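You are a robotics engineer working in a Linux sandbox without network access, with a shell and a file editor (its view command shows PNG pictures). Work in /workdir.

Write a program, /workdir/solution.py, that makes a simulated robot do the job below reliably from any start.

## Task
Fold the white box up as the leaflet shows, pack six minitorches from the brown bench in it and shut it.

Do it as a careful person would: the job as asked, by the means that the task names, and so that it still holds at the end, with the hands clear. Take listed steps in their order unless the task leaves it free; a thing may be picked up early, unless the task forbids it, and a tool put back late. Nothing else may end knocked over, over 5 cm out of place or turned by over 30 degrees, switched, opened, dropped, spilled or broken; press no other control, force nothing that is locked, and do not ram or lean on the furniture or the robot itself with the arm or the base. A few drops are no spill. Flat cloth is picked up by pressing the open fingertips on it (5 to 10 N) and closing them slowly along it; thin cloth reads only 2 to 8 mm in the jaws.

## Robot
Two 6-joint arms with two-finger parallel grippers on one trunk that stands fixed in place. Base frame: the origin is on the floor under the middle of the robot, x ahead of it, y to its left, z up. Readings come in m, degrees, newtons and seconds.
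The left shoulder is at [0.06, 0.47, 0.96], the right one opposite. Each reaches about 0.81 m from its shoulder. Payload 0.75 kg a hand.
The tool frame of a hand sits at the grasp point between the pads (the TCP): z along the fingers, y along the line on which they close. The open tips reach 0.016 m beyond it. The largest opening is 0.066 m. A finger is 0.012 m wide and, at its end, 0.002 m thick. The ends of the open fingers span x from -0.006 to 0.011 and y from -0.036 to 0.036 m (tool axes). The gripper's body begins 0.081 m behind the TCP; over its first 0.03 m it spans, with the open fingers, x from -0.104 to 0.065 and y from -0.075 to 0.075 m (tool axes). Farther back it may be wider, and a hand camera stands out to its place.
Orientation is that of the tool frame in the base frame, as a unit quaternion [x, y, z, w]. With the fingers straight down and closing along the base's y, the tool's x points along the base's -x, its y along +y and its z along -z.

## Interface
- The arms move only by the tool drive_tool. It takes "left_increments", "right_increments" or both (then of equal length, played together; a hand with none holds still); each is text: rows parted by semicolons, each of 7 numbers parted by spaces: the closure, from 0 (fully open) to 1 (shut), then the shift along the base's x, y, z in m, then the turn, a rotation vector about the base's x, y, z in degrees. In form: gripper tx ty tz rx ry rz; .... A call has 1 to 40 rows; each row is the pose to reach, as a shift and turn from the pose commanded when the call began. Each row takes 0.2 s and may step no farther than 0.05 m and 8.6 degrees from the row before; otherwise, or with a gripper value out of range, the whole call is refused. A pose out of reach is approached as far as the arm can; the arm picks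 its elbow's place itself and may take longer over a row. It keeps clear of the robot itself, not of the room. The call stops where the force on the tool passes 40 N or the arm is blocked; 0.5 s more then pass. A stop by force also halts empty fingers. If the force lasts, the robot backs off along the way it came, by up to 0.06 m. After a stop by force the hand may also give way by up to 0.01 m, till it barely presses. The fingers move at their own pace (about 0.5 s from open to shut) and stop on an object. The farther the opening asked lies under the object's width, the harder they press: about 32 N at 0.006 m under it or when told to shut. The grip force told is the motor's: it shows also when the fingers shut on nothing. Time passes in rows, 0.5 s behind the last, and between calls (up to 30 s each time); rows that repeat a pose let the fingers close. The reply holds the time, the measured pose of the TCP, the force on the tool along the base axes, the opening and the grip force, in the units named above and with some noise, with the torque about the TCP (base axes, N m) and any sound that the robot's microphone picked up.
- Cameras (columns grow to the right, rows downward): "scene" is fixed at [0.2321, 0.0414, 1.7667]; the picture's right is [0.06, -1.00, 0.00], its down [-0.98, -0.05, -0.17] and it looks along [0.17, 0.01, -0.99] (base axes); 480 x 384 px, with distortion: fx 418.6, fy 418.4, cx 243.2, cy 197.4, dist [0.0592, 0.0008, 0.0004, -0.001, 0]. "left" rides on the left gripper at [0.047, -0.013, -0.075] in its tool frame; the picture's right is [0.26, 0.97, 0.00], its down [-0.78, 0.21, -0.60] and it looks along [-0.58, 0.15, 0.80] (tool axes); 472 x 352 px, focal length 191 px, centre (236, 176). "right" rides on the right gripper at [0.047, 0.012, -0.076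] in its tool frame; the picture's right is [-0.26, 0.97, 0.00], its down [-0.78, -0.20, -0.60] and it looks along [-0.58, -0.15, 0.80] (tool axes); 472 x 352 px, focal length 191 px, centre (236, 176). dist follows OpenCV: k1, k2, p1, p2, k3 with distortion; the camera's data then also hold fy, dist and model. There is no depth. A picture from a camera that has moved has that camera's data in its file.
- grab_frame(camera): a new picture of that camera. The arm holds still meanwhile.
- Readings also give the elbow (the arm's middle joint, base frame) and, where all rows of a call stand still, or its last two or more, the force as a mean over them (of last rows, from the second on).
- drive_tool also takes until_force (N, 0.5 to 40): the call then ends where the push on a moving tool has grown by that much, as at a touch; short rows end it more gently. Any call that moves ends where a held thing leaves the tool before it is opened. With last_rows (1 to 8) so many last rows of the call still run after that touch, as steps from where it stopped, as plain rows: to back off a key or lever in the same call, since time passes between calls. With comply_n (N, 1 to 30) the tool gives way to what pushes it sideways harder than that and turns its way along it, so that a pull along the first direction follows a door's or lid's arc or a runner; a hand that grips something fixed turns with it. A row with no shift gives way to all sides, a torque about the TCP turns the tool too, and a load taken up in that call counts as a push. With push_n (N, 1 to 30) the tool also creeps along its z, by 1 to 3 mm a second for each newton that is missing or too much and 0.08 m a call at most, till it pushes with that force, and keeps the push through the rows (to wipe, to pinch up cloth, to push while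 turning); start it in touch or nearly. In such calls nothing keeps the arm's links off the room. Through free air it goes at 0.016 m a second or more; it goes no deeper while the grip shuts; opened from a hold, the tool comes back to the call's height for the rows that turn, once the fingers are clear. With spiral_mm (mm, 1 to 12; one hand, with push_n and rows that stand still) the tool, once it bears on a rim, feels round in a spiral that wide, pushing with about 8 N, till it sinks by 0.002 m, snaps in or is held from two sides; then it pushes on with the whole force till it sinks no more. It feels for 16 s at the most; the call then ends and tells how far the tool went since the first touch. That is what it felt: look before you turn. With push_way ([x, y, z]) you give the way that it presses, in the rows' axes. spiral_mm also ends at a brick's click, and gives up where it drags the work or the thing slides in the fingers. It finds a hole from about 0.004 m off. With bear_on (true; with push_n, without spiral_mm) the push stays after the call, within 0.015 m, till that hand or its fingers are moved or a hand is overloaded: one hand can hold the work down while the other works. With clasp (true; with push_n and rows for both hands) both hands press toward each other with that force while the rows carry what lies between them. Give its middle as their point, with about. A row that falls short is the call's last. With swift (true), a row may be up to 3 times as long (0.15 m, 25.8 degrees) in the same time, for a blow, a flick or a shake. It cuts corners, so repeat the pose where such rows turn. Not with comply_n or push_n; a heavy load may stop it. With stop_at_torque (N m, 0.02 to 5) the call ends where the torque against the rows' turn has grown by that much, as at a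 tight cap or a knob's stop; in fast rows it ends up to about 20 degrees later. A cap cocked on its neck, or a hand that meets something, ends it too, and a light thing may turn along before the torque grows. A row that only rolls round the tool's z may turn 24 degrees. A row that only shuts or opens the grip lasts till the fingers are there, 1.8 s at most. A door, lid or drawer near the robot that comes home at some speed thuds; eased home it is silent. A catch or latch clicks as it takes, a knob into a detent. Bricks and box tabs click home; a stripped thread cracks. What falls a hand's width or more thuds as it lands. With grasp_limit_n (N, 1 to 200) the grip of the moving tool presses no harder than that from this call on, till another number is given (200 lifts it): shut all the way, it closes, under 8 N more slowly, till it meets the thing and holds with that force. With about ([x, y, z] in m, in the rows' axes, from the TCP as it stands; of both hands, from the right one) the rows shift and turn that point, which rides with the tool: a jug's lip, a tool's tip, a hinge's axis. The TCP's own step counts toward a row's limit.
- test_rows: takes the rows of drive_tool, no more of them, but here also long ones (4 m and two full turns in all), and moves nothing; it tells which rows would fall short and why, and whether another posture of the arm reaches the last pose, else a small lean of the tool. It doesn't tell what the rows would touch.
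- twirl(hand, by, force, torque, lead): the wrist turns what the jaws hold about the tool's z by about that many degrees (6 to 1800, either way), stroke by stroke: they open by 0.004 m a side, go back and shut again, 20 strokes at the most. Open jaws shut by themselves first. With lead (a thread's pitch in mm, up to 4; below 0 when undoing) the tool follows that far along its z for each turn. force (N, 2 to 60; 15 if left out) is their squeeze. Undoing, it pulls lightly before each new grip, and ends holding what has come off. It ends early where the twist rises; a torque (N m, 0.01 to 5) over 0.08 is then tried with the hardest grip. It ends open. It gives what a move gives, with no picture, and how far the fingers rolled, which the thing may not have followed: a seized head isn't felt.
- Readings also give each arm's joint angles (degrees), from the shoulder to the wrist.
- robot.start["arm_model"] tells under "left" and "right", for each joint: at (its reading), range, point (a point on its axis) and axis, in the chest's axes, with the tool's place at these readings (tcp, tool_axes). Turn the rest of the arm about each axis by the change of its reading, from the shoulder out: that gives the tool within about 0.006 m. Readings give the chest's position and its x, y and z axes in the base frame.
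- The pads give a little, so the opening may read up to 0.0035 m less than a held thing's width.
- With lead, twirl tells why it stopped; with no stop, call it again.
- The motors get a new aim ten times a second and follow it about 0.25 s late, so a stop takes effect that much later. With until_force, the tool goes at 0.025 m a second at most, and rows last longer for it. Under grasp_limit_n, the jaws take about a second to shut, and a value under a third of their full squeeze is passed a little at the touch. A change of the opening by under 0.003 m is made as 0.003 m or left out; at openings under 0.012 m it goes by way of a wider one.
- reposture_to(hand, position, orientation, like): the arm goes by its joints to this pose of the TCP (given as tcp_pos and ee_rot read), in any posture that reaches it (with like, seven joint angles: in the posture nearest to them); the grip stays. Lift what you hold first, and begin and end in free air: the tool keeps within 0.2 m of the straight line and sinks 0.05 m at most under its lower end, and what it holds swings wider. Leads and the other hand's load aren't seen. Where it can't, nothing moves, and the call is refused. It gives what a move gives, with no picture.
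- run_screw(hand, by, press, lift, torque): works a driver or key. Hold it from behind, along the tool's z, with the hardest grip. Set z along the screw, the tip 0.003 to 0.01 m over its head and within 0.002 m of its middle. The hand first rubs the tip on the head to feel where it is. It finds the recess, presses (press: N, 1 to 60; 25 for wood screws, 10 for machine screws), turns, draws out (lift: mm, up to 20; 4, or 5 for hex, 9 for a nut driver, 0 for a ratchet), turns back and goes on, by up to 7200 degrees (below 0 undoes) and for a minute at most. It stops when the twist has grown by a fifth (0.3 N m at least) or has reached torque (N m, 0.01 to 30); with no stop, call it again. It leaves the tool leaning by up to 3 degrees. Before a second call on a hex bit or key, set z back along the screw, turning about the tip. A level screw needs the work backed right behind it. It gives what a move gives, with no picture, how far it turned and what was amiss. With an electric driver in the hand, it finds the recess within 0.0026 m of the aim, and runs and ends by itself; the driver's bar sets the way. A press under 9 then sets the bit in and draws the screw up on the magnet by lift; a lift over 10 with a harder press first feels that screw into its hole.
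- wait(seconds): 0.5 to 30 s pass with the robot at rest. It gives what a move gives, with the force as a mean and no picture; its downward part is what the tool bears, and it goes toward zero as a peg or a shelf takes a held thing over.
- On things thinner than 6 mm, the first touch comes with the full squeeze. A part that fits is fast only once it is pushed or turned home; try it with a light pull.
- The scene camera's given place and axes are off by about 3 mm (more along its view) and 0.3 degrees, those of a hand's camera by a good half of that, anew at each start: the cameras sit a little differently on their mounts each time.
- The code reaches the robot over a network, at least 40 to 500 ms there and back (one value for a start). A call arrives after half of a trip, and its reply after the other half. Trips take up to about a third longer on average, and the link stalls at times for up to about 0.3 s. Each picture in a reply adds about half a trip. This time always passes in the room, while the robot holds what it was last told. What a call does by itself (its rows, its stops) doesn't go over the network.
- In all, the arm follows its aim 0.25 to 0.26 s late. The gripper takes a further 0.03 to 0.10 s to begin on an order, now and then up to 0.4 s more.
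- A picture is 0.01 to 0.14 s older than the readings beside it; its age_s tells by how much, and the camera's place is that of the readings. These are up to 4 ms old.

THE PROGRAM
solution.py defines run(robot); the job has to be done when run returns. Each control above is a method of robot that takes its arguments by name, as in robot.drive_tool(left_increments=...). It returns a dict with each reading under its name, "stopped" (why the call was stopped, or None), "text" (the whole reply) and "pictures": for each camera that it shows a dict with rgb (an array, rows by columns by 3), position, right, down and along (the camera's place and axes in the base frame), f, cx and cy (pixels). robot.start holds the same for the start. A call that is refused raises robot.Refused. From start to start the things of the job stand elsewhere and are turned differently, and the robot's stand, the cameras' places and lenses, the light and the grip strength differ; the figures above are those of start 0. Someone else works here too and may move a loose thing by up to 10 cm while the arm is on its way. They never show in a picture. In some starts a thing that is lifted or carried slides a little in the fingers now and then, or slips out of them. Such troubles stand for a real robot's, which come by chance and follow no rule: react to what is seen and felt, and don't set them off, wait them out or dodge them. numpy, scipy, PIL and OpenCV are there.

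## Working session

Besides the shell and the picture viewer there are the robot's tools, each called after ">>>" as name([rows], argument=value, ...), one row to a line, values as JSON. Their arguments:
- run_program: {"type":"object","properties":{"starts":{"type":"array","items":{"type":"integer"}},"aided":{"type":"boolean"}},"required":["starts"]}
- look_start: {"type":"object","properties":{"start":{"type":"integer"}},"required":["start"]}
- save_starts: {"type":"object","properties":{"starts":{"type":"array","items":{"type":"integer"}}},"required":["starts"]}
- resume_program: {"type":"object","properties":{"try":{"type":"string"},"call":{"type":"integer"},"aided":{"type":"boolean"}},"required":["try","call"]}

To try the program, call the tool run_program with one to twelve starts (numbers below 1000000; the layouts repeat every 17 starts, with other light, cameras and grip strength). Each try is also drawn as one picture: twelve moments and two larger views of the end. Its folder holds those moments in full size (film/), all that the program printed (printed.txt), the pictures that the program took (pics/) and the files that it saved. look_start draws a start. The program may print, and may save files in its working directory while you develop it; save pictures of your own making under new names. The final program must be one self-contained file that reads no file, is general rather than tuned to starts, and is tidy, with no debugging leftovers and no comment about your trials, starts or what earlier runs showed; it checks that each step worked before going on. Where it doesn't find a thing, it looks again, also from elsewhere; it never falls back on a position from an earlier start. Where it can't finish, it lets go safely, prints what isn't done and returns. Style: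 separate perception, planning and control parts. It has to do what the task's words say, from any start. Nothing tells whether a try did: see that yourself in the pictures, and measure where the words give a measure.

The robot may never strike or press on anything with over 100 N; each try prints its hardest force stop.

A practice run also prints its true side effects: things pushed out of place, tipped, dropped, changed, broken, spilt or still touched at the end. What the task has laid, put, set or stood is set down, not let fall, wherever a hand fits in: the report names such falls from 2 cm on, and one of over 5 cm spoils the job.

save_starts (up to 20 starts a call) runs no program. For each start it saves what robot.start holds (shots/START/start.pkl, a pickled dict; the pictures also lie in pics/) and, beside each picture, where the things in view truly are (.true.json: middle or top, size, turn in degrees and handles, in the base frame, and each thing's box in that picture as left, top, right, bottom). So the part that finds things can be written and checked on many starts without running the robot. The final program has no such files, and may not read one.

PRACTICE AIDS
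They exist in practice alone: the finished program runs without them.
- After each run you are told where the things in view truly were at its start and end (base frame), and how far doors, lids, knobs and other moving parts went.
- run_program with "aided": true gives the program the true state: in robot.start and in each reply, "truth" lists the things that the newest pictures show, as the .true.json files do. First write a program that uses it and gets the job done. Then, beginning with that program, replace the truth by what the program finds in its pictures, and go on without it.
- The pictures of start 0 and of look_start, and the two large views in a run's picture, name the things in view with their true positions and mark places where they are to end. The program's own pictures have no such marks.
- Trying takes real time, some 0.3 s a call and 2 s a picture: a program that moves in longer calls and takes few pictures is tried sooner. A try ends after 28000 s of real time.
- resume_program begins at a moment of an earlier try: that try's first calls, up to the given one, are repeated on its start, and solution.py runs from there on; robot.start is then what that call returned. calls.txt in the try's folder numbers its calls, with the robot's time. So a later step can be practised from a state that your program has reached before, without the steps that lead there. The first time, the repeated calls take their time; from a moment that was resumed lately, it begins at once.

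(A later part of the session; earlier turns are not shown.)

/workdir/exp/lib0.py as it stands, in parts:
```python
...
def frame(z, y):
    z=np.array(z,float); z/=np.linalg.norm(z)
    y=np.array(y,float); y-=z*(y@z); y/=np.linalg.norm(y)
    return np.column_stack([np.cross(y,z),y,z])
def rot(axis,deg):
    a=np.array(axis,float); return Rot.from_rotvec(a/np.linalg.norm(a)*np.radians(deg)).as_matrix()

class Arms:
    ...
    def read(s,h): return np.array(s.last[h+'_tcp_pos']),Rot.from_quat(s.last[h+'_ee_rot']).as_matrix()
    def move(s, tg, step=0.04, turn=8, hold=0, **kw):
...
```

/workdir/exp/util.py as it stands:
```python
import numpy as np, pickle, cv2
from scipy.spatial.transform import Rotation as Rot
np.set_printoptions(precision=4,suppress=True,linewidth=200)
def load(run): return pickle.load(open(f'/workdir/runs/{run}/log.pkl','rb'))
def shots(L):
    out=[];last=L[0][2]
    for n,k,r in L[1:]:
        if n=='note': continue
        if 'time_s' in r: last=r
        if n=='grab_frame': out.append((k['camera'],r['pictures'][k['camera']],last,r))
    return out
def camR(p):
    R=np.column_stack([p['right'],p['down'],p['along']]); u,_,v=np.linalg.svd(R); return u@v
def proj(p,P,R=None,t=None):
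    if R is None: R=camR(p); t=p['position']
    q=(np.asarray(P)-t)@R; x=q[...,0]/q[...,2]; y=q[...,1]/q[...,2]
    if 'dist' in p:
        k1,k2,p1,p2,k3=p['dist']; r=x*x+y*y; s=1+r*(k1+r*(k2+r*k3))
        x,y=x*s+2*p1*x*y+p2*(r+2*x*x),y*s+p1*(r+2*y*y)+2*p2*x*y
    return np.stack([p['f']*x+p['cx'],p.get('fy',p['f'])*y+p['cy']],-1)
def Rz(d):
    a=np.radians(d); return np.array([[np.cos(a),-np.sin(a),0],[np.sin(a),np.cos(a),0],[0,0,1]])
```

View /workdir/v/a.png

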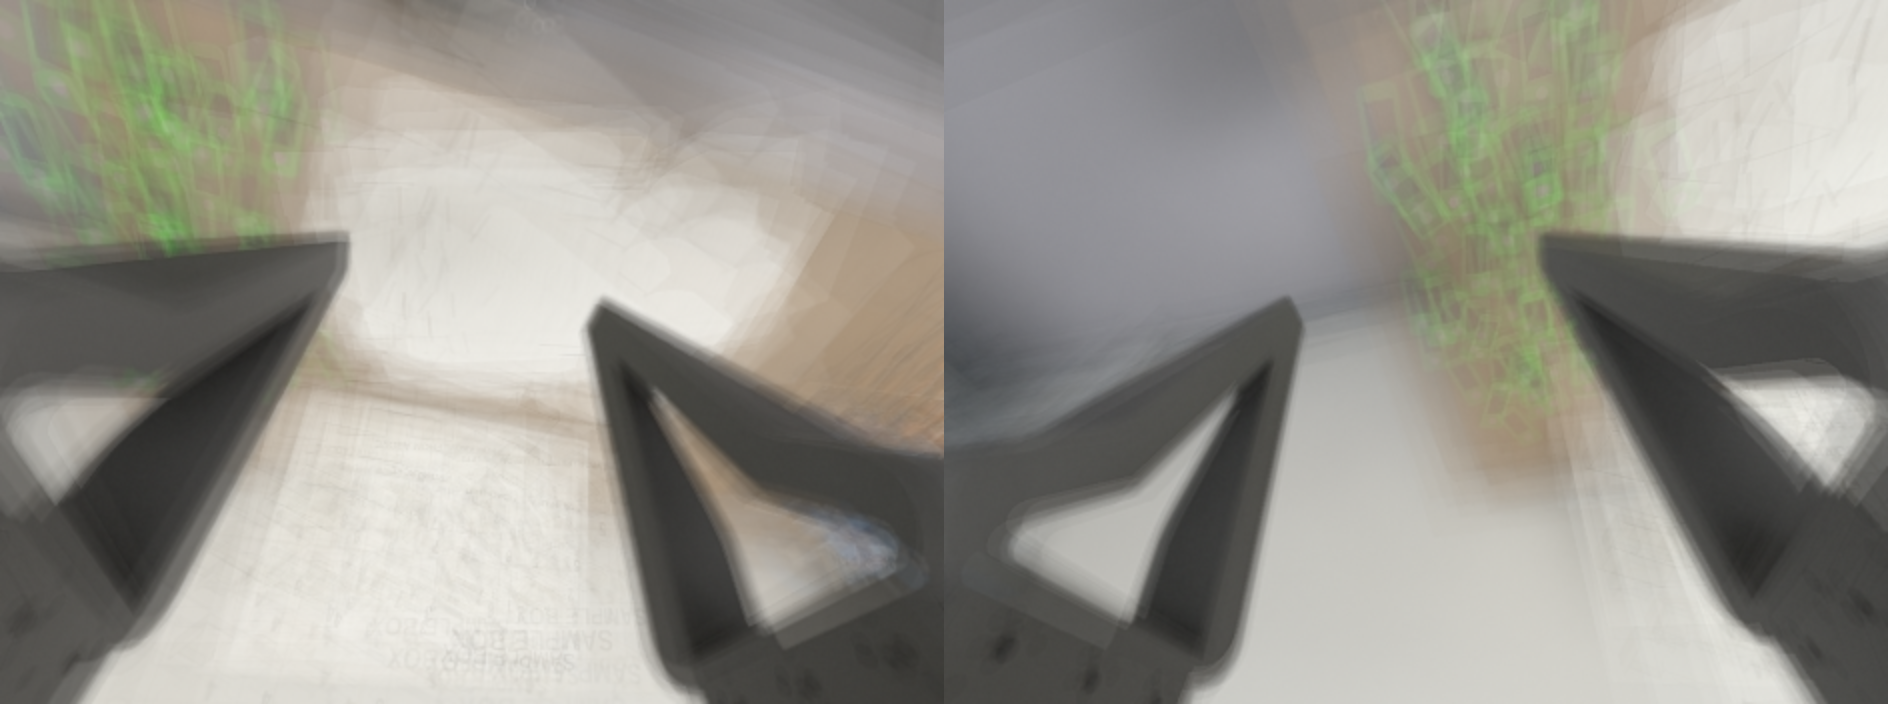

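```bash
cd /workdir; cat >> exp/lib0.py <<'EOF'
TIP=np.array([0.005,0,0.015])
def Rz(d): return rot([0,0,1],d)
SHORT={'left side':'LS','right side':'RS','left back ear':'LBE','left front ear':'LFE','right back ear':'RBE','right front ear':'RFE','back wall':'BW','front wall':'FW','wall top':'WT','inner wall':'IW','lid':'LID','lid flap':'FL','left lid wing':'LW','right lid wing':'RW'}
def tstr(r):
    o=[]
    for t in r.get('truth',[]):
        if t['name']=='white box': o.append('box %s %s t%s'%(t['centre'],t['yaw'],t['tilt']))
        elif t['name'].startswith('white box') and 'now' in t and abs(t['now'])>0.5: o.append('%s %d'%(SHORT[t['name'][10:]],t['now']))
    return ' '.join(o)
class B(Arms):
    c=np.array([0.4533,0.084,0.740]); R=Rz(4.4)
    off={'left':np.array([-2,-4,-2])/1000,'right':np.array([1,-1,0])/1000}
    roll={'left':-3,'right':2}
    def P(s,h,p,z=(0,0,-1),y=(0,1,0),tip=None):
        R=s.R@frame(z,y); tip=TIP if tip is None else np.array(tip)/1000
        return s.c+s.R@np.array(p)/1000-R@tip-s.off[h], R@Rz(-s.roll[h])
    def where(s,h):
        p,R=s.read(h); return (s.R.T@(p+s.off[h]+R@Rz(s.roll[h])@TIP-s.c)*1000).round(1)
    def go(s,tag='',left=None,right=None,**kw):
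        tg={h:s.P(h,*a) for h,a in(('left',left),('right',right)) if a is not None}
        r=s.move(tg,**kw)
        far=[k for k in r if 'reach' in k or 'sound' in k or 'heard' in k]
        print(tag,*[f"{h[0]} {s.where(h)} F{np.round(r[h+'_wrist_force']).astype(int)}" for h in tg],tstr(r),*[(k,r[k]) for k in far])
        return r
    def look(s,c):
        r=s.r.grab_frame(camera=c); return r
EOF
cat > exp/e2.py <<'EOF'
def main(robot):
    A=B(robot)
    A.g={'left':1,'right':1}
    zl=(0,-0.4,-1); X=(-1,0,0); dn=(0,0,-1)
    A.go('',left=((20,110,60),zl),right=((-165,-20,60),dn,X))
    A.go('',left=((20,110,10),zl),right=((-165,-20,10),dn,X))
    for z in (5,2,0,-2,-4,-7,-10): A.go(f'z{z}',left=((20,110,z),zl),hold=2)
    for z in (4,2,0,-2): A.go(f'z{z}',right=((-165,-20,z),dn,X),hold=2)
    A.look('right')
    for x in (-156,-152,-148,-145): A.go(f'x{x}',right=((x,-20,-2),dn,X),hold=1)
    A.look('right')
    for x,z in ((-145,2),(-145,6),(-144,10),(-141,15),(-135,20),(-125,25),(-115,28),(-108,30),(-104,30)):
        A.go(f'{x},{z}',right=((x,-20,z),dn,X))
    A.look('right'); A.look('left')
    for x in (-104,-95,-85,-75):
        A.go(f'{x}',right=((x,-20,30),dn,X),step=0.01)
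        A.go('back',right=((-150,-20,30),dn,X),step=0.02)
        r=robot.wait(seconds=5); print('wait',tstr(r))
    r=robot.wait(seconds=30); print('wait',tstr(r))
    A.look('left');A.look('scene')
EOF
cat exp/lib0.py exp/e2.py > solution.py
```

```text
(no output)
```

>>> run_program(starts=[0], aided=true)

```text
start 0: the program ran to its end; ended at 98 s after 45 calls; force stops 0; side effects: sample box back is still touched; picture: runs/005_start0/film.png
truly, at the start (base frame, m): white box middle [0.453, 0.084, 0.741], turned 4.0 degrees; minitorch middle [0.413, -0.22, 0.749], turned 10.0 degrees; white box inside top [0.453, 0.086, 0.743], turned 4.0 degrees; minitorch middle [0.619, -0.194, 0.749], turned 16.0 degrees; minitorch middle [0.356, -0.164, 0.749], turned -7.0 degrees; minitorch middle [0.314, -0.24, 0.749], turned 4.0 degrees; minitorch middle [0.605, -0.136, 0.749], turned -3.0 degrees; minitorch middle [0.457, -0.165, 0.749], turned -4.0 degrees; white box left side middle [0.328, 0.075, 0.741], turned to 0.0 degrees (shut 90.0, open 0.0); white box left back ear middle [0.32, 0.184, 0.741], turned to 0.0 degrees (shut 90.0, open 0.0); white box left front ear middle [0.336, -0.038, 0.741], turned to -0.0 degrees (shut 90.0, open 0.0); white box back wall middle [0.445, 0.194, 0.741], turned to -0.0 degrees (shut 90.0, open 0.0); white box front wall middle [0.462, -0.026, 0.741], turned to -0.0 degrees (shut 90.0, open 0.0); white box left lid wing middle [0.321, 0.294, 0.741], turned to 0.0 degrees (shut 90.0, open 0.0); white box wall top middle [0.464, -0.054, 0.741], turned to -0.0 degrees (shut 90.0, open 0.0); white box inner wall middle [0.466, -0.081, 0.741], turned to -0.0 degrees (shut 90.0, open 0.0)
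truly, at the end (base frame, m): white box middle [0.455, 0.082, 0.741], turned 4.0 degrees; minitorch middle [0.413, -0.22, 0.749], turned 10.0 degrees; white box inside top [0.455, 0.084, 0.743], turned 4.0 degrees; minitorch middle [0.619, -0.194, 0.749], turned 16.0 degrees; minitorch middle [0.356, -0.164, 0.749], turned -7.0 degrees; minitorch middle [0.314, -0.24, 0.749], turned 4.0 degrees; minitorch middle [0.605, -0.136, 0.749], turned -3.0 degrees; minitorch middle [0.457, -0.165, 0.749], turned -4.0 degrees; white box back wall middle [0.447, 0.193, 0.741], turned to -0.0 degrees (shut 90.0, open 0.0); white box left side middle [0.33, 0.073, 0.742], turned to 0.1 degrees (shut 90.0, open 0.0); white box right back ear middle [0.572, 0.202, 0.742], turned to 0.0 degrees (shut 90.0, open 0.0); white box lid middle [0.439, 0.298, 0.742], turned to 0.1 degrees (shut 90.0, open 0.0); white box left front ear middle [0.339, -0.039, 0.742], turned to -0.0 degrees (shut 90.0, open 0.0); white box right lid wing middle [0.554, 0.31, 0.742], turned to 0.0 degrees (shut 90.0, open 0.0); white box left back ear middle [0.322, 0.183, 0.742], turned to 0.0 degrees (shut 90.0, open 0.0); white box right side middle [0.581, 0.092, 0.742], turned to 0.0 degrees (shut 90.0, open 0.0)
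truly, parts that move: white box left side turns from 90 (shut) to 0 (open) degrees: 0 at the start, 0 to 0.1 on the way, 0.1 at the end; white box left back ear turns from 90 (shut) to 0 (open) degrees: 0 at the start, 0 to 0 on the way, 0 at the end; white box left front ear turns from 90 (shut) to 0 (open) degrees: -0 at the start, -0 to -0 on the way, -0 at the end; white box back wall turns from 90 (shut) to 0 (open) degrees: -0 at the start, -0 to -0 on the way, -0 at the end; white box front wall turns from 90 (shut) to 0 (open) degrees: -0 at the start, -0 to -0 on the way, -0 at the end; white box left lid wing turns from 90 (shut) to 0 (open) degrees: 0 at the start, 0 to 0 on the way, 0 at the end; white box wall top turns from 90 (shut) to 0 (open) degrees: -0 at the start, -0 to -0 on the way, -0 at the end; white box inner wall turns from 90 (shut) to 0 (open) degrees: -0 at the start, -0 to -0 on the way, -0 at the end
 box [0.454, 0.083, 0.741] 4.0 t0
x-156 r [-163.4  -21.5    2.9] F[ -8 -18   6] box [0.454, 0.083, 0.741] 4.0 t0
x-152 r [-162.   -19.6    2.7] F[-12 -22  13] box [0.454, 0.083, 0.741] 4.0 t0
x-148 r [-160.9  -18.6    2.9] F[-13 -21  12] box [0.454, 0.083, 0.741] 4.0 t0
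x-145 r [-160.1  -18.     2.7] F[-14 -21  12] box [0.454, 0.083, 0.741] 4.0 t0
-145,2 r [-159.7  -17.9    2.7] F[-12 -20   8] box [0.454, 0.083, 0.741] 4.0 t0
-145,6 r [-155.2  -20.2    2.8] F[-11 -18   5] box [0.454, 0.083, 0.741] 4.0 t0
-144,10 r [-149.8  -24.8    3.1] F[-10 -18   3] box [0.454, 0.083, 0.741] 4.0 t0
-141,15 r [-149.1  -25.3    5.6] F[ -9 -16   2] box [0.454, 0.083, 0.741] 4.0 t0
-135,20 r [-140.7  -24.6   14.8] F[-10 -20   3] box [0.454, 0.083, 0.741] 4.0 t0
-125,25 r [-131.5  -24.    19.7] F[-11 -21   2] box [0.455, 0.083, 0.741] 4.0 t0
-115,28 r [-120.4  -23.7   22.2] F[-11 -20   3] box [0.455, 0.083, 0.741] 4.0 t0
-108,30 r [-114.8  -23.9   24.7] F[-12 -20   2] box [0.455, 0.083, 0.741] 4.0 t0
-104,30 r [-114.4  -24.    24.7] F[-11 -18   2] box [0.455, 0.083, 0.741] 4.0 t0 ('right hand out of reach, approached as far as the arm can', 'row 1 (row 1: joint 2 at its end (1 is at the shoulder); short by 0.005 m and 0.0 degrees)')
-104 r [-114.   -23.9   24.7] F[-11 -17   2] box [0.455, 0.083, 0.741] 4.0 t0
back r [-156.5  -28.6   11.7] F[11 22 -6] box [0.455, 0.083, 0.741] 4.0 t0
wait box [0.455, 0.083, 0.741] 4.0 t0
-95 r [-110.9  -25.5   23.9] F[-11 -19   3] box [0.455, 0.083, 0.741] 4.0 t0 ('right hand out of reach, approached as far as the arm can', 'row 6 (row 6: joint 2 at its end (1 is at the shoulder); short by 0.007 m and 0.0 degrees)')
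back r [-163.1  -29.6   12.9] F[10 20 -5] box [0.455, 0.083, 0.741] 4.0 t0
wait box [0.455, 0.083, 0.741] 4.0 t0
-85 r [-108.6  -25.9   24.5] F[-11 -18   3] box [0.455, 0.083, 0.741] 4.0 t0 ('right hand out of reach, approached as far as the arm can', 'row 7 (row 7: joint 2 at its end (1 is at the shoulder); short by 0.008 m and 0.0 degrees)')
back r [-170.3  -30.4   12.8] F[ 9 20 -5] box [0.455, 0.083, 0.741] 4.0 t0
wait box [0.455, 0.083, 0.741] 4.0 t0
-75 r [-104.8  -28.1   25.2] F[-11 -18   2] box [0.455, 0.083, 0.741] 4.0 t0 ('right hand out of reach, approached as far as the arm can', 'row 8 (row 8: joint 2 at its end (1 is at the shoulder); short by 0.006 m and 0.0 degrees)')
back r [-175.3  -31.7   13.1] F[ 8 19 -4] box [0.455, 0.083, 0.741] 4.0 t0
wait box [0.455, 0.083, 0.741] 4.0 t0
wait box [0.455, 0.082, 0.741] 4.0 t0
```

```bash
cd /workdir; cat $(ls -d runs/*/ | tail -1)printed.txt
```

```text
 l [ 17.2 110.   65.2] F[-1  0  4] r [-164.9  -25.9   55.8] F[ -8 -18   1] box [0.453, 0.084, 0.741] 4.0 t0
 l [ 18.9 108.9  14.8] F[ 1 -1  3] r [-163.8  -22.4   10.8] F[1 4 2] box [0.453, 0.084, 0.741] 4.0 t0
z5 l [ 17.9 109.2   8.9] F[-1 -1  4] box [0.453, 0.084, 0.741] 4.0 t0
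z2 l [ 18.1 109.2   6.3] F[ 3 -1  4] box [0.453, 0.084, 0.741] 4.0 t0
z0 l [ 17.8 109.2   4.7] F[ 1 -1  4] box [0.453, 0.084, 0.741] 4.0 t0
z-2 l [ 18.1 109.1   3.2] F[ 1 -1  4] box [0.453, 0.084, 0.741] 4.0 t0
z-4 l [ 18.1 109.1   2.9] F[0 0 6] box [0.453, 0.084, 0.741] 4.0 t0
z-7 l [ 18.4 108.9   2.8] F[-3  3 12] box [0.453, 0.084, 0.741] 4.0 t0
z-10 l [ 18.5 108.6   2.5] F[-8  6 16] box [0.454, 0.084, 0.741] 4.0 t0
z4 r [-165.   -23.1    2.8] F[ 0 -2  5] box [0.454, 0.084, 0.741] 4.0 t0
z2 r [-164.9  -23.     2.8] F[2 3 8] box [0.454, 0.083, 0.741] 4.0 t0
z0 r [-164.9  -23.     2.8] F[ -5 -12   8] box [0.454, 0.083, 0.741] 4.0 t0
z-2 r [-164.9  -23.     2.8] F[ -6 -14  12] box [0.454, 0.083, 0.741] 4.0 t0
x-156 r [-163.4  -21.5    2.9] F[ -8 -18   6] box [0.454, 0.083, 0.741] 4.0 t0
x-152 r [-162.   -19.6    2.7] F[-12 -22  13] box [0.454, 0.083, 0.741] 4.0 t0
x-148 r [-160.9  -18.6    2.9] F[-13 -21  12] box [0.454, 0.083, 0.741] 4.0 t0
x-145 r [-160.1  -18.     2.7] F[-14 -21  12] box [0.454, 0.083, 0.741] 4.0 t0
-145,2 r [-159.7  -17.9    2.7] F[-12 -20   8] box [0.454, 0.083, 0.741] 4.0 t0
-145,6 r [-155.2  -20.2    2.8] F[-11 -18   5] box [0.454, 0.083, 0.741] 4.0 t0
-144,10 r [-149.8  -24.8    3.1] F[-10 -18   3] box [0.454, 0.083, 0.741] 4.0 t0
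-141,15 r [-149.1  -25.3    5.6] F[ -9 -16   2] box [0.454, 0.083, 0.741] 4.0 t0
-135,20 r [-140.7  -24.6   14.8] F[-10 -20   3] box [0.454, 0.083, 0.741] 4.0 t0
-125,25 r [-131.5  -24.    19.7] F[-11 -21   2] box [0.455, 0.083, 0.741] 4.0 t0
-115,28 r [-120.4  -23.7   22.2] F[-11 -20   3] box [0.455, 0.083, 0.741] 4.0 t0
-108,30 r [-114.8  -23.9   24.7] F[-12 -20   2] box [0.455, 0.083, 0.741] 4.0 t0
-104,30 r [-114.4  -24.    24.7] F[-11 -18   2] box [0.455, 0.083, 0.741] 4.0 t0 ('right hand out of reach, approached as far as the arm can', 'row 1 (row 1: joint 2 at its end (1 is at the shoulder); short by 0.005 m and 0.0 degrees)')
-104 r [-114.   -23.9   24.7] F[-11 -17   2] box [0.455, 0.083, 0.741] 4.0 t0
back r [-156.5  -28.6   11.7] F[11 22 -6] box [0.455, 0.083, 0.741] 4.0 t0
wait box [0.455, 0.083, 0.741] 4.0 t0
-95 r [-110.9  -25.5   23.9] F[-11 -19   3] box [0.455, 0.083, 0.741] 4.0 t0 ('right hand out of reach, approached as far as the arm can', 'row 6 (row 6: joint 2 at its end (1 is at the shoulder); short by 0.007 m and 0.0 degrees)')
back r [-163.1  -29.6   12.9] F[10 20 -5] box [0.455, 0.083, 0.741] 4.0 t0
wait box [0.455, 0.083, 0.741] 4.0 t0
-85 r [-108.6  -25.9   24.5] F[-11 -18   3] box [0.455, 0.083, 0.741] 4.0 t0 ('right hand out of reach, approached as far as the arm can', 'row 7 (row 7: joint 2 at its end (1 is at the shoulder); short by 0.008 m and 0.0 degrees)')
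back r [-170.3  -30.4   12.8] F[ 9 20 -5] box [0.455, 0.083, 0.741] 4.0 t0
wait box [0.455, 0.083, 0.741] 4.0 t0
-75 r [-104.8  -28.1   25.2] F[-11 -18   2] box [0.455, 0.083, 0.741] 4.0 t0 ('right hand out of reach, approached as far as the arm can', 'row 8 (row 8: joint 2 at its end (1 is at the shoulder); short by 0.006 m and 0.0 degrees)')
back r [-175.3  -31.7   13.1] F[ 8 19 -4] box [0.455, 0.083, 0.741] 4.0 t0
wait box [0.455, 0.083, 0.741] 4.0 t0
wait box [0.455, 0.082, 0.741] 4.0 t0
```

```bash
cd /workdir; cat > exp/kin.py <<'EOF'
import numpy as np
from scipy.spatial.transform import Rotation as Rot
def rx(a): c,s=np.cos(a),np.sin(a); return np.array([[1,0,0],[0,c,-s],[0,s,c]])
def ry(a): c,s=np.cos(a),np.sin(a); return np.array([[c,0,s],[0,1,0],[-s,0,c]])
def rz(a): c,s=np.cos(a),np.sin(a); return np.array([[c,-s,0],[s,c,0],[0,0,1]])
LO=np.radians([-175,-104,2,-175,-105,-175]);HI=np.radians([175,70,178,175,126,175])
class Kin:
    def __init__(s,h,L=(0.06,0.3,0.3,0.2)):
        s.sg=-1 if h=='left' else 1; s.o=np.array([0.06,-0.47*s.sg,0.96]); s.L=L
    def fk(s,q,full=False):
        a,b,c,d=s.L;g=s.sg
        R1=rz(g*q[0]);R2=R1@ry(q[1]);e=s.o+R2@[a,0,b];R3=R2@ry(q[2]);w=e+R3@[0,0,c]
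        R4=R3@rz(g*q[3]);R5=R4@ry(q[4]);R6=R5@rz(g*q[5]);p=w+R6@[0,0,d]
        if full: return p,R6,[s.o,s.o,e,w,w,w],[g*R1[:,2],R2[:,1],R3[:,1],g*R4[:,2],R5[:,1],g*R6[:,2]]
        return p,R6
    def jac(s,q):
        p,R,O,A=s.fk(q,True); return np.array([np.r_[np.cross(a,p-o),a] for o,a in zip(O,A)]).T
    def ik(s,p,R,near=None):
        a,b,c,d=s.L;g=s.sg;w=p-R[:,2]*d-s.o
        q1=np.arctan2(w[1],w[0]);r=np.hypot(w[0],w[1]);D=np.linalg.norm(w);u=np.hypot(a,b);o=np.arctan2(a,b)
        if D>=u+c: return None
        q2=np.arctan2(r,w[2])-np.arccos((u*u+D*D-c*c)/(2*u*D))-o; q3=np.pi-np.arccos((u*u+c*c-D*D)/(2*u*c))+o
        M=(rz(q1)@ry(q2+q3)).T@R;q5=np.arccos(np.clip(M[2,2],-1,1));q4=np.arctan2(M[1,2],M[0,2]);q6=np.arctan2(M[2,1],-M[2,0])
        wr=lambda x:(x+np.pi)%(2*np.pi)-np.pi
        S=[np.array([g*q1,q2,q3,g*q4,q5,g*q6]),np.array([g*q1,q2,q3,wr(g*q4+np.pi),-q5,wr(g*q6+np.pi)])]
        return S[0] if near is None else min(S,key=lambda q:abs(q-near).sum())
def q6(rd,h): return np.radians(np.delete(rd[h+'_joint angles'],2))
EOF
cat > /tmp/t.py <<'EOF'
import sys; sys.path.insert(0,'/workdir/exp')
from util import *; from kin import *
from scipy.optimize import least_squares
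L=load('004_start0')
for h in('left','right'):
    D=[r for n,k,r in L if n=='drive_tool']
    def f(x):
        K=Kin(h,x[:4]);K.o=K.o+x[4:7];o=[]
        for r in D:
            p,R=K.fk(q6(r,h)); o.append(np.r_[p-r[h+'_tcp_pos'],0.1*(Rot.from_matrix(R)*Rot.from_quat(r[h+'_ee_rot']).inv()).as_rotvec()])
        return np.ravel(o)
    x0=np.array([.06,.3,.3,.2,0,0,0]);s=least_squares(f,x0);print(s.x,np.std(s.fun.reshape(-1,6),0),np.std(f(x0).reshape(-1,6),0))
    K=Kin(h); st=L[0][2]; p=np.array(st[h+'_tcp_pos']);R=Rot.from_quat(st[h+'_ee_rot']).as_matrix();qp=q6(st,h)
    for n,k,r in L[1:50]:
        if n=='drive_tool' and h+'_increments' in k:
            v=np.array(k[h+'_increments'].split(';')[-1].split(),float);p=p+v[1:4];R=Rot.from_rotvec(np.radians(v[4:])).as_matrix()@R
            q=K.ik(np.array(r[h+'_tcp_pos']),Rot.from_quat(r[h+'_ee_rot']).as_matrix(),q6(r,h));qc=K.ik(p,R,q)
            tau=K.jac(q).T@np.r_[r[h+'_wrist_force'],r[h+'_wrist_torque']]
            print(np.degrees(q-qp).round(0),np.degrees(qc-q).round(2),tau.round(2));qp=q
EOF
python3 /tmp/t.py
```

```text
[ 0.0598  0.3     0.2995  0.1996  0.0002 -0.0002 -0.0003] [0.0002 0.0002 0.0003 0.0001 0.0001 0.0001] [0.0003 0.0004 0.0003 0.0001 0.0001 0.0001]
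[-72. -42.  39.   1.   3. -71.] [ 0.49  0.17  0.61 -1.01 -1.37  0.05] [-0.04  0.37  2.36 -0.07  1.08  0.08]
[ 62.  60. -50.  -1. -10.  62.] [ 0.16  1.55 -3.41 -0.25  1.77  0.32] [-0.02  1.7   4.27 -0.02  2.96 -0.09]
[  0.   7.   5.  -0. -13.   0.] [ 0.09  1.13 -1.5  -0.2   1.01  0.17] [ 0.63 -2.26 -1.79  0.22 -0.46 -0.06]
[14.  4. -8. -0.  4. 14.] [-0.1   1.26 -2.37  0.17  1.08  0.19] [ 0.32  1.52  4.28  0.03  3.16 -0.09]
[-15. -25.  48.   0. -23. -15.] [-0.12 -0.24 -0.14 -0.08 -0.03 -0.29] [ 0.1   0.56 -2.59  0.09 -1.77  0.08]
[-20.  -5.   9.   1.  -4. -20.] [ 0.09  0.35 -0.59 -0.72 -0.05  0.39] [ 0.2   0.33 -3.01  0.14 -1.85  0.05]
[ -3.  22. -41.   0.  19.  -3.] [-0.05  1.52 -2.78 -0.74  1.13  0.18] [0.15 0.76 3.2  0.15 2.17 0.12]
[  8.  11. -19.  16.   2.   2.] [ 0.28  1.11 -2.96 -0.73  1.24  0.97] [ 0.8   1.55  4.22 -0.43  3.15 -0.16]Traceback (most recent call last):
  File "/tmp/t.py", line 19, in <module>
    print(np.degrees(q-qp).round(0),np.degrees(qc-q).round(2),tau.round(2));qp=q
                                               ~~^~
TypeError: unsupported operand type(s) for -: 'NoneType' and 'float'
```

```bash
cd /workdir; cat > exp/e3.py <<'EOF'
def main(robot):
    A=Arms(robot); H=('left','right'); K={h:Kin(h) for h in H}
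    out=[]
    for P in ([0.40,0.25,0.86],[0.3,0.45,0.9],[0.45,0.13,0.83]):
        q={}
        for h in H:
            sg=1 if h=='left' else -1
            p=np.array(P)*[1,sg,1]; R=frame([0,-0.4*sg,-1],[0,1,0])
            A.last=robot.reposture_to(hand=h,position=list(p),orientation=list(Rot.from_matrix(R).as_quat()))
            A.cmd[h]=(p,R); q[h]=K[h].ik(p,R)
        out.append((dict(q),A.last))
        A.last=robot.wait(seconds=1); out.append((dict(q),A.last))
        A.last=robot.wait(seconds=5); out.append((dict(q),A.last))
        sv=np.array([-1,-1,1,1,1,1.])
        for d in [3,0,0,-.3,-.3,-.3,-.3,-.3,-.3,-.3,-.3,-.3,-.3,-1,-1,0,0,.3,.3,.3,.3,.3,.3,.3,.3,1,1]:
            for h in H: q[h]=q[h]+np.radians(d)*sv
            A.move({h:K[h].fk(q[h]) for h in H}); out.append((dict(q),A.last))
        if P[0]==0.45: break
    pickle.dump(out,open('out.pkl','wb'))
EOF
cat exp/kin.py exp/lib0.py exp/e3.py > solution.py
```

```text
(no output)
```

>>> run_program(starts=[0,1])

```text
start 0: the program ran to its end; ended at 105 s after 93 calls; force stops 0; side effects: none; picture: runs/006_start0/film.png
truly, at the start (base frame, m): white box middle [0.453, 0.084, 0.741], turned 4.0 degrees; minitorch middle [0.413, -0.22, 0.749], turned 10.0 degrees; white box inside top [0.453, 0.086, 0.743], turned 4.0 degrees; minitorch middle [0.619, -0.194, 0.749], turned 16.0 degrees; minitorch middle [0.356, -0.164, 0.749], turned -7.0 degrees; minitorch middle [0.314, -0.24, 0.749], turned 4.0 degrees; minitorch middle [0.605, -0.136, 0.749], turned -3.0 degrees; minitorch middle [0.457, -0.165, 0.749], turned -4.0 degrees; white box left side middle [0.328, 0.075, 0.741], turned to 0.0 degrees (shut 90.0, open 0.0); white box left back ear middle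 [0.32, 0.184, 0.741], turned to 0.0 degrees (shut 90.0, open 0.0); white box left front ear middle [0.336, -0.038, 0.741], turned to -0.0 degrees (shut 90.0, open 0.0); white box back wall middle [0.445, 0.194, 0.741], turned to -0.0 degrees (shut 90.0, open 0.0); white box front wall middle [0.462, -0.026, 0.741], turned to -0.0 degrees (shut 90.0, open 0.0); white box left lid wing middle [0.321, 0.294, 0.741], turned to 0.0 degrees (shut 90.0, open 0.0); white box wall top middle [0.464, -0.054, 0.741], turned to -0.0 degrees (shut 90.0, open 0.0); white box inner wall middle [0.466, -0.081, 0.741], turned to -0.0 degrees (shut 90.0, open 0.0)
truly, at the end (base frame, m): white box middle [0.453, 0.084, 0.741], turned 4.0 degrees; minitorch middle [0.413, -0.22, 0.749], turned 10.0 degrees; white box inside top [0.453, 0.086, 0.743], turned 4.0 degrees; minitorch middle [0.619, -0.194, 0.749], turned 16.0 degrees; minitorch middle [0.356, -0.164, 0.749], turned -7.0 degrees; minitorch middle [0.314, -0.24, 0.749], turned 4.0 degrees; minitorch middle [0.605, -0.136, 0.749], turned -3.0 degrees; minitorch middle [0.457, -0.165, 0.749], turned -4.0 degrees; white box back wall middle [0.445, 0.194, 0.741], turned to -0.0 degrees (shut 90.0, open 0.0); white box inner wall middle [0.466, -0.081, 0.741], turned to -0.0 degrees (shut 90.0, open 0.0); white box wall top middle [0.464, -0.054, 0.741], turned to -0.0 degrees (shut 90.0, open 0.0); white box front wall middle [0.462, -0.026, 0.741], turned to -0.0 degrees (shut 90.0, open 0.0); white box left back ear middle [0.32, 0.184, 0.741], turned to 0.0 degrees (shut 90.0, open 0.0); white box left side middle [0.328, 0.075, 0.741], turned to 0.0 degrees (shut 90.0, open 0.0); white box right back ear middle [0.57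, 0.203, 0.741], turned to 0.0 degrees (shut 90.0, open 0.0); white box right side middle [0.579, 0.094, 0.741], turned to 0.0 degrees (shut 90.0, open 0.0)
truly, parts that move: white box left side turns from 90 (shut) to 0 (open) degrees: 0 at the start, 0 to 0 on the way, 0 at the end; white box left back ear turns from 90 (shut) to 0 (open) degrees: 0 at the start, 0 to 0 on the way, 0 at the end; white box left front ear turns from 90 (shut) to 0 (open) degrees: -0 at the start, -0 to -0 on the way, -0 at the end; white box back wall turns from 90 (shut) to 0 (open) degrees: -0 at the start, -0 to -0 on the way, -0 at the end; white box front wall turns from 90 (shut) to 0 (open) degrees: -0 at the start, -0 to -0 on the way, -0 at the end; white box left lid wing turns from 90 (shut) to 0 (open) degrees: 0 at the start, 0 to 0 on the way, 0 at the end; white box wall top turns from 90 (shut) to 0 (open) degrees: -0 at the start, -0 to -0 on the way, -0 at the end; white box inner wall turns from 90 (shut) to 0 (open) degrees: -0 at the start, -0 to -0 on the way, -0 at the end

start 1: the program ran to its end; ended at 101 s after 93 calls; force stops 0; side effects: none; picture: runs/006_start1/film.png
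truly, at the start (base frame, m): white box middle [0.425, 0.078, 0.741], turned -12.0 degrees; minitorch middle [0.328, -0.228, 0.749], turned 5.0 degrees; white box inside top [0.426, 0.08, 0.743], turned -12.0 degrees; minitorch middle [0.326, -0.166, 0.749], turned 0.0 degrees; minitorch middle [0.461, -0.165, 0.749], turned -4.0 degrees; minitorch middle [0.57, -0.227, 0.749], turned 2.0 degrees; minitorch middle [0.554, -0.138, 0.749], turned 1.0 degrees; minitorch middle [0.464, -0.225, 0.749], turned 1.0 degrees; white box inner wall middle [0.39, -0.083, 0.741], turned to -0.0 degrees (shut 90.0, open 0.0); white box wall top middle [0.396, -0.057, 0.741], turned to -0.0 degrees (shut 90.0, open 0.0); white box left front ear middle [0.279, -0.005, 0.741], turned to -0.0 degrees (shut 90.0, open 0.0); white box left side middle [0.303, 0.105, 0.741], turned to 0.0 degrees (shut 90.0, open 0.0); white box right front ear middle [0.524, -0.059, 0.741], turned to -0.0 degrees (shut 90.0, open 0.0); white box front wall middle [0.402, -0.03, 0.741], turned to -0.0 degrees (shut 90.0, open 0.0); white box left back ear middle [0.326, 0.213, 0.741], turned to 0.0 degrees (shut 90.0, open 0.0); white box back wall middle [0.449, 0.186, 0.741], turned to -0.0 degrees (shut 90.0, open 0.0)
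truly, at the end (base frame, m): white box middle [0.425, 0.078, 0.741], turned -12.0 degrees; minitorch middle [0.328, -0.228, 0.749], turned 5.0 degrees; white box inside top [0.426, 0.08, 0.743], turned -12.0 degrees; minitorch middle [0.326, -0.166, 0.749], turned 0.0 degrees; minitorch middle [0.418, -0.177, 0.749], turned -6.0 degrees; minitorch middle [0.57, -0.227, 0.749], turned 2.0 degrees; minitorch middle [0.554, -0.138, 0.749], turned 1.0 degrees; minitorch middle [0.464, -0.225, 0.749], turned 1.0 degrees; white box back wall middle [0.449, 0.186, 0.741], turned to -0.0 degrees (shut 90.0, open 0.0); white box inner wall middle [0.39, -0.083, 0.741], turned to -0.0 degrees (shut 90.0, open 0.0); white box wall top middle [0.396, -0.057, 0.741], turned to -0.0 degrees (shut 90.0, open 0.0); white box right front ear middle [0.524, -0.059, 0.741], turned to -0.0 degrees (shut 90.0, open 0.0); white box front wall middle [0.402, -0.03, 0.741], turned to -0.0 degrees (shut 90.0, open 0.0); white box right back ear middle [0.572, 0.159, 0.741], turned to 0.0 degrees (shut 90.0, open 0.0); white box left back ear middle [0.326, 0.213, 0.741], turned to 0.0 degrees (shut 90.0, open 0.0); white box lid middle [0.472, 0.289, 0.741], turned to 0.0 degrees (shut 90.0, open 0.0)
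truly, parts that move: white box inner wall turns from 90 (shut) to 0 (open) degrees: -0 at the start, -0 to -0 on the way, -0 at the end; white box wall top turns from 90 (shut) to 0 (open) degrees: -0 at the start, -0 to -0 on the way, -0 at the end; white box left front ear turns from 90 (shut) to 0 (open) degrees: -0 at the start, -0 to -0 on the way, -0 at the end; white box left side turns from 90 (shut) to 0 (open) degrees: 0 at the start, 0 to 0 on the way, 0 at the end; white box right front ear turns from 90 (shut) to 0 (open) degrees: -0 at the start, -0 to -0 on the way, -0 at the end; white box front wall turns from 90 (shut) to 0 (open) degrees: -0 at the start, -0 to -0 on the way, -0 at the end; white box left back ear turns from 90 (shut) to 0 (open) degrees: 0 at the start, 0 to 0 on the way, 0 at the end; white box back wall turns from 90 (shut) to 0 (open) degrees: -0 at the start, -0 to -0 on the way, -0 at the end
```

```bash
cd /workdir; cat > /tmp/t.py <<'EOF'
import sys,glob; sys.path.insert(0,'/workdir/exp')
from util import *; from kin import *
import matplotlib
EOF
python3 /tmp/t.py; cat > /tmp/t.py <<'EOF'
import sys,glob; sys.path.insert(0,'/workdir/exp')
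from util import *; from kin import *
np.set_printoptions(formatter={'float':lambda x:'%5.2f'%x})
for ri,run in enumerate(sorted(glob.glob('/workdir/runs/*/out.pkl'))[-2:]):
    O=pickle.load(open(run,'rb'))
    for i,(q,r) in enumerate(O):
        if not((ri==0 and i<30) or i%30 in(5,19)): continue
        o=[]
        for h in('left','right'):
            K=Kin(h); qq=q6(r,h); tau=K.jac(qq).T@np.r_[r[h+'_wrist_force'],r[h+'_wrist_torque']]
            o+=[np.degrees(q[h]-qq),tau][:2 if h=='left' else 1]
        print(ri,'%2d'%i,*o)
EOF
python3 /tmp/t.py
```

```text
0  0 [-0.20 -1.76  0.31  0.40 -0.34 -0.36] [-0.33  0.95 -2.03  0.19 -1.49  0.03] [-0.20 -0.56  0.31  0.30 -0.54 -0.16]
0  1 [-0.20 -1.76  0.21  0.40 -0.34 -0.36] [-0.69  0.49 -2.17  0.10 -1.47  0.04] [-0.20 -0.56  0.21  0.20 -0.44 -0.16]
0  2 [-0.20 -1.66  0.11  0.30 -0.34 -0.26] [-0.45  0.52 -1.86  0.17 -1.23  0.03] [-0.20 -0.66  0.11  0.20 -0.44 -0.16]
0  3 [-0.30 -1.36 -0.19  0.20  0.36  0.34] [-0.33  0.48 -2.61  0.18 -1.87 -0.14] [-0.40 -1.46  0.11  0.50 -0.04  0.34]
0  4 [-0.30 -1.36 -0.19  0.20  0.36  0.34] [-0.27  0.46 -2.55  0.17 -1.80 -0.15] [-0.20 -1.46  0.11  0.30 -0.34  0.34]
0  5 [-0.30 -1.26 -0.19  0.20  0.36  0.34] [-0.24  0.40 -2.39  0.12 -1.64 -0.18] [-0.20 -1.46  0.11  0.30 -0.34  0.34]
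0  6 [-0.00 -0.96 -0.49  0.00 -0.14  0.04] [ 0.30  0.69  1.30 -0.15  0.55 -0.02] [ 0.10 -1.16 -0.19  0.00 -0.14  0.14]
0  7 [ 0.30 -0.66 -0.59  0.10 -0.34 -0.26] [-0.10  0.77  2.34 -0.43  0.97  0.04] [ 0.30 -0.86 -0.49  0.30 -0.34 -0.16]
0  8 [ 0.30 -0.36 -0.89  0.00 -0.04 -0.26] [ 0.38  0.11  2.19 -0.09  1.36  0.16] [ 0.30 -0.56 -0.79  0.00 -0.04 -0.46]
0  9 [ 0.40 -0.56 -0.69 -0.10 -0.24 -0.06] [ 0.01 -0.03  2.11 -0.18  1.36  0.14] [ 0.10 -0.26 -0.99  0.20  0.16 -0.36]
0 10 [ 0.60 -0.56 -0.69 -0.30 -0.34  0.14] [-0.14  0.45  2.67 -0.38  1.43  0.14] [ 0.40 -0.46 -0.79 -0.20 -0.14 -0.16]
0 11 [ 0.30 -0.46 -0.69  0.10 -0.14 -0.16] [ 0.29  0.39  3.06 -0.42  1.73  0.02] [ 0.30 -0.46 -0.59  0.10 -0.44 -0.26]
0 12 [ 0.40 -0.66 -0.69 -0.10 -0.24 -0.16] [ 0.45  0.43  2.95 -0.24  1.65  0.13] [ 0.60 -0.36 -0.79 -0.20 -0.44  0.14]
0 13 [ 0.40 -0.46 -0.89 -0.20  0.06 -0.16] [ 0.56  0.56  3.22 -0.21  1.80  0.13] [ 0.40 -0.46 -0.79  0.10 -0.14 -0.16]
0 14 [ 0.40 -0.66 -0.69 -0.40 -0.04  0.24] [ 0.09  0.11  2.58 -0.22  1.41  0.17] [ 0.50 -0.36 -0.99 -0.20 -0.34 -0.16]
0 15 [ 0.30 -0.46 -0.69  0.20 -0.34 -0.06] [ 0.27  0.43  2.99 -0.42  1.67 -0.04] [ 0.20 -0.36 -0.89  0.10 -0.04 -0.46]
0 16 [ 0.40 -0.46 -0.79 -0.50 -0.04  0.14] [ 0.08 -0.12  2.13 -0.10  1.38  0.18] [ 0.30 -0.46 -0.69 -0.20 -0.44 -0.36]
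0 17 [ 0.30 -0.46 -0.89 -0.20 -0.14 -0.16] [ 0.55  0.24  2.79 -0.04  1.67  0.17] [ 0.20 -0.26 -1.09  0.10  0.06 -0.56]
0 18 [ 0.30 -0.56 -0.69 -0.10 -0.14 -0.16] [ 0.34  0.11  2.45 -0.07  1.47  0.13] [ 0.20 -0.36 -1.09  0.10  0.16 -0.36]
0 19 [ 0.30 -0.56 -0.69 -0.10 -0.14 -0.16] [ 0.05 -0.18  2.29 -0.15  1.42  0.12] [ 0.20 -0.36 -0.99  0.10  0.26 -0.36]
0 20 [-0.00 -0.86 -0.29  0.30  0.26  0.14] [-0.28  0.11  0.90 -0.23  0.42 -0.03] [-0.10 -0.66 -0.69  0.40  0.36 -0.06]
0 21 [-0.30 -1.16 -0.19  0.00  0.26  0.34] [-0.14 -0.22 -1.34  0.06 -0.77 -0.09] [-0.30 -0.96 -0.39  0.10  0.26  0.24]
0 22 [-0.20 -1.46  0.11  0.00 -0.14  0.54] [-0.07  0.51 -0.91 -0.03 -0.80 -0.09] [-0.40 -1.26 -0.09  0.40  0.06  0.24]
0 23 [-0.30 -1.76  0.01  0.00  0.26  0.24] [-0.70  0.22 -2.81  0.09 -1.87 -0.07] [-0.40 -1.56  0.21  0.20  0.06  0.24]
0 24 [-0.40 -1.56  0.01  0.10  0.36  0.44] [ 0.05  0.34 -2.87  0.21 -1.85 -0.18] [-0.20 -1.86  0.31  0.10 -0.14  0.34]
0 25 [-0.30 -1.56  0.01  0.10  0.16  0.34] [-0.38  0.24 -2.98  0.13 -1.98 -0.17] [-0.20 -1.86  0.31 -0.10 -0.04  0.64]
0 26 [-0.30 -1.86  0.31  0.10 -0.04  0.64] [-0.41  0.41 -2.57  0.10 -1.79 -0.14] [-0.40 -1.86  0.31  0.20  0.16  0.24]
0 27 [-0.30 -1.56 -0.09  0.10  0.26  0.64] [-0.34  0.20 -2.96  0.17 -1.74 -0.16] [-0.40 -1.76  0.11  0.20  0.26  0.34]
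0 28 [-0.30 -1.66  0.31  0.50 -0.14  0.14] [-0.32  0.55 -2.41  0.10 -1.73 -0.15] [-0.30 -1.86  0.21  0.20  0.26  0.44]
0 29 [-0.40 -1.46  0.01  0.20  0.16  0.24] [-0.42  0.25 -3.01  0.20 -2.01 -0.17] [-0.20 -1.86  0.31  0.00  0.06  0.74]
0 35 [-0.34 -0.75 -0.04  0.49  0.22  0.32] [-0.22 -0.18 -2.27  0.27 -1.43 -0.15] [-0.14 -0.75  0.06  0.19  0.12  0.42]
0 49 [ 0.46 -0.15 -0.84 -0.21 -0.08 -0.08] [ 0.02  0.54  2.34 -0.27  1.22  0.14] [ 0.16 -0.45 -0.84  0.09 -0.08 -0.28]
0 65 [-0.43 -2.05  0.32  0.73 -0.08 -0.36] [-0.60  0.22 -3.13  0.08 -2.29 -0.18] [-0.23 -1.95  0.02  0.13  0.02  0.24]
0 79 [ 0.37 -0.75 -0.68 -0.27 -0.28  0.04] [-0.50  0.19  1.83 -0.19  1.19  0.13] [ 0.37 -0.65 -0.78 -0.07 -0.18 -0.46]
1  5 [-0.30 -1.56 -0.09  0.20  0.16  0.34] [-0.36  0.67 -2.23  0.05 -1.71 -0.16] [-0.20 -1.66  0.11  0.20  0.16  0.34]
1 19 [ 0.20 -0.46 -0.89 -0.20  0.16 -0.16] [-0.06  0.14  2.50 -0.24  1.49  0.14] [ 0.20 -0.46 -0.79 -0.10 -0.04  0.04]
1 35 [-0.54 -1.05  0.06  0.29  0.22  0.12] [-0.22  0.09 -1.75  0.17 -1.30 -0.10] [-0.44 -0.85  0.16  0.19  0.22  0.22]
1 49 [ 0.16 -0.35 -0.34  0.29 -0.28 -0.78] [ 0.40  0.35  1.51  0.19  0.90  0.17] [ 0.06 -0.05 -0.84  0.09  0.02 -0.38]
1 65 [-0.13 -1.95  0.02  0.33 -0.28  0.24] [-0.67  0.85 -2.76  0.05 -2.10 -0.15] [-0.23 -1.95  0.12  0.43  0.02  0.24]
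1 79 [ 0.37 -0.45 -0.78 -0.37 -0.28 -0.06] [ 0.45 -0.00  2.65 -0.02  1.87  0.16] [ 0.27 -0.65 -0.78  0.13 -0.08  0.04]Traceback (most recent call last):
  File "/tmp/t.py", line 3, in <module>
    import matplotlib
ModuleNotFoundError: No module named 'matplotlib'
```

```bash
cd /workdir; cat > /tmp/t.py <<'EOF'
import sys; sys.path.insert(0,'/workdir/exp')
from util import *
from scipy.optimize import least_squares
from scipy.ndimage import map_coordinates
from scipy.sparse import lil_matrix
R0=np.array([[0.2564,-0.7755,-0.5769],[0.9666,0.2057,0.153],[0.0,-0.5968,0.8023]]);u,_,v=np.linalg.svd(R0);R0=u@v
Mm=np.diag([1,-1,1.])
NOM={'left':(R0,np.array([.047,-.0125,-.075])),'right':(Mm@R0@np.diag([-1,1,1.]),np.array([.047,.0125,-.0755]))}
D=[]
for i in range(17):
    st=pickle.load(open(f'/workdir/shots/{i}/start.pkl','rb'))
    for cam in('left','right'): D.append((cam,st['pictures'][cam],st[cam+'_finger_gap']))
p0={'f':191.3,'cx':236,'cy':176}
# initial segments from pixels (left cam; near finger y<0, far finger y>0)
def tri(a,b):
    f=lambda x:np.r_[proj(p0,x*[1,-1,1],*NOM['left'])-a,proj(p0,x,*NOM['left'])-b]
    return least_squares(f,np.array([0,.033,0.])).x
seg=np.array([[[0,33,13],[-16,38,-52]],[[10,35,13],[21,51,-38]],[[10,38,-57],[21,38,-57]],[[8,34.5,-20],[12.5,36.3,-42]],[[14,36.6,-46.5],[20,37.3,-52.5]]])/1000.
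inside=np.array([[8,36,-20],[8,36,-20],[15,38,-65],[18,36,-30],[25,36,-45]])/1000
def pose(cam,x): R,t=NOM[cam]; return Rot.from_rotvec(x[:3]).as_matrix()@R,t+x[3:]
al=np.linspace(.05,.95,14)
def pts(seg,k,sg): return (seg[k,0]+al[:,None]*(seg[k,1]-seg[k,0]))*[1,sg,1]
def meas(seg,X,rad):
    M=[]
    for i,(cam,p,gap) in enumerate(D):
        g=p['rgb'].astype(float).max(2);R,t=pose(cam,X[i])
        for k in range(len(seg)):
            for sg in(1,-1):
                u=proj(p,pts(seg,k,sg),R,t);tt=u[-1]-u[0];n=np.array([-tt[1],tt[0]])/np.linalg.norm(tt)
                n*=np.sign(n@(u[7]-proj(p,inside[k]*[1,sg,1],R,t)))
                s=np.arange(-rad-3,rad+3.1,.5);q=u[:,None]+n*s[None,:,None]-.5
                v=map_coordinates(g,[q[...,1],q[...,0]],order=1,cval=np.nan)
                d=np.nan_to_num(np.where((v[:,:-12]<65)&(v[:,12:]>85),v[:,8:-4]-v[:,4:-8],0));kk=d.argmax(1)
                for j in range(len(u)):
                    if d[j,kk[j]]>25 and 0<kk[j]<d.shape[1]-1:
                        sgm=v[j,kk[j]:kk[j]+13];off=s[kk[j]]+.5*(np.clip((sgm-sgm[-1])/(sgm[0]-sgm[-1]),-.2,1.2).sum()-.5)
                        M.append((i,k,sg,al[j],*(u[j]+n*off),*n))
    return np.array(M)
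X=np.zeros((34,6));seg0=seg.copy();ns=seg.size
for rad in(12,8,5,3,3):
    M=meas(seg,X,rad);I=M[:,0].astype(int);Kk=M[:,1].astype(int)
    def f(z):
        sg=z[:ns].reshape(seg.shape);X=z[ns:].reshape(34,6)
        P=sg[Kk,0]+M[:,3:4]*(sg[Kk,1]-sg[Kk,0]);P[:,1]*=M[:,2];r=np.zeros(len(M))
        for i in range(34):
            m=I==i;r[m]=((proj(p0,P[m],*pose(D[i][0],X[i]))-M[m,4:6])*M[m,6:8]).sum(1)
        return np.r_[r,(sg-seg0).ravel()/.02,(sg-seg0)[:,:,2].ravel()/.0005,(X/[.01,.01,.01,.005,.005,.005]).ravel()]
    z=least_squares(f,np.r_[seg.ravel(),X.ravel()],loss='soft_l1',f_scale=rad/6,x_scale=.001,max_nfev=12).x
    seg=z[:ns].reshape(seg.shape);X=z[ns:].reshape(34,6);r=f(z)[:len(M)];print(rad,len(M),np.median(abs(r)),[(int((Kk==k).sum()),round(np.median(abs(r[Kk==k])),2)) for k in range(len(seg))])
print((seg*1000).round(1).tolist());print(np.degrees(X[:,:3]).std(0),X[:,3:].std(0)*1000,X[::2].mean(0),X[1::2].mean(0)); print(np.degrees(X[:2,:3]),X[:2,3:]*1000)
ims=[]
for i in(0,1):
    im=cv2.resize(D[i][1]['rgb'],None,fx=2,fy=2)
    for k in range(len(seg)):
        for sg in(1,-1):
            for u in proj(p0,pts(seg,k,sg),*pose(D[i][0],X[i])): cv2.circle(im,tuple((u*2).astype(int)),2,(255,0,0),-1)
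    ims.append(im[200:])
cv2.imwrite('/workdir/v/a.png',np.hstack(ims)[...,::-1])
EOF
time python3 /tmp/t.py
```

```text
12 3616 0.17042705281814527 [(862, np.float64(0.17)), (844, np.float64(0.18)), (574, np.float64(0.19)), (428, np.float64(0.17)), (908, np.float64(0.15))]
8 3831 0.13706904106757795 [(913, np.float64(0.16)), (848, np.float64(0.18)), (692, np.float64(0.1)), (451, np.float64(0.18)), (927, np.float64(0.1))]
5 3813 0.11876819872475586 [(912, np.float64(0.15)), (842, np.float64(0.14)), (715, np.float64(0.09)), (419, np.float64(0.16)), (925, np.float64(0.09))]
3 3582 0.11671546949993791 [(910, np.float64(0.14)), (830, np.float64(0.14)), (500, np.float64(0.11)), (412, np.float64(0.14)), (930, np.float64(0.08))]
3 3476 0.11868720559759005 [(907, np.float64(0.12)), (824, np.float64(0.14)), (401, np.float64(0.14)), (414, np.float64(0.15)), (930, np.float64(0.08))]
[[[2.9, 30.4, 13.0], [-20.2, 36.6, -52.0]], [[9.4, 32.9, 13.0], [20.4, 52.9, -38.0]], [[-1.3, 37.7, -57.1], [18.5, 38.0, -56.8]], [[7.6, 34.0, -20.0], [11.4, 36.8, -42.0]], [[13.4, 36.8, -46.5], [19.0, 37.6, -52.5]]]
[0.0954 0.1322 0.1033] [1.2833 1.0742 1.4181] [ 0.0002  0.0007 -0.0001  0.      0.0006  0.0001] [-0.0007 -0.0005 -0.0007  0.0002 -0.0007 -0.0004]
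[[ 0.036  -0.035   0.1108]
 [-0.0934 -0.0788 -0.1867]] [[-0.6885  0.4562  0.1758]
 [-0.2768 -1.2898 -0.6   ]]
real	0m21.554s
user	0m30.702s
sys	0m0.224s
```

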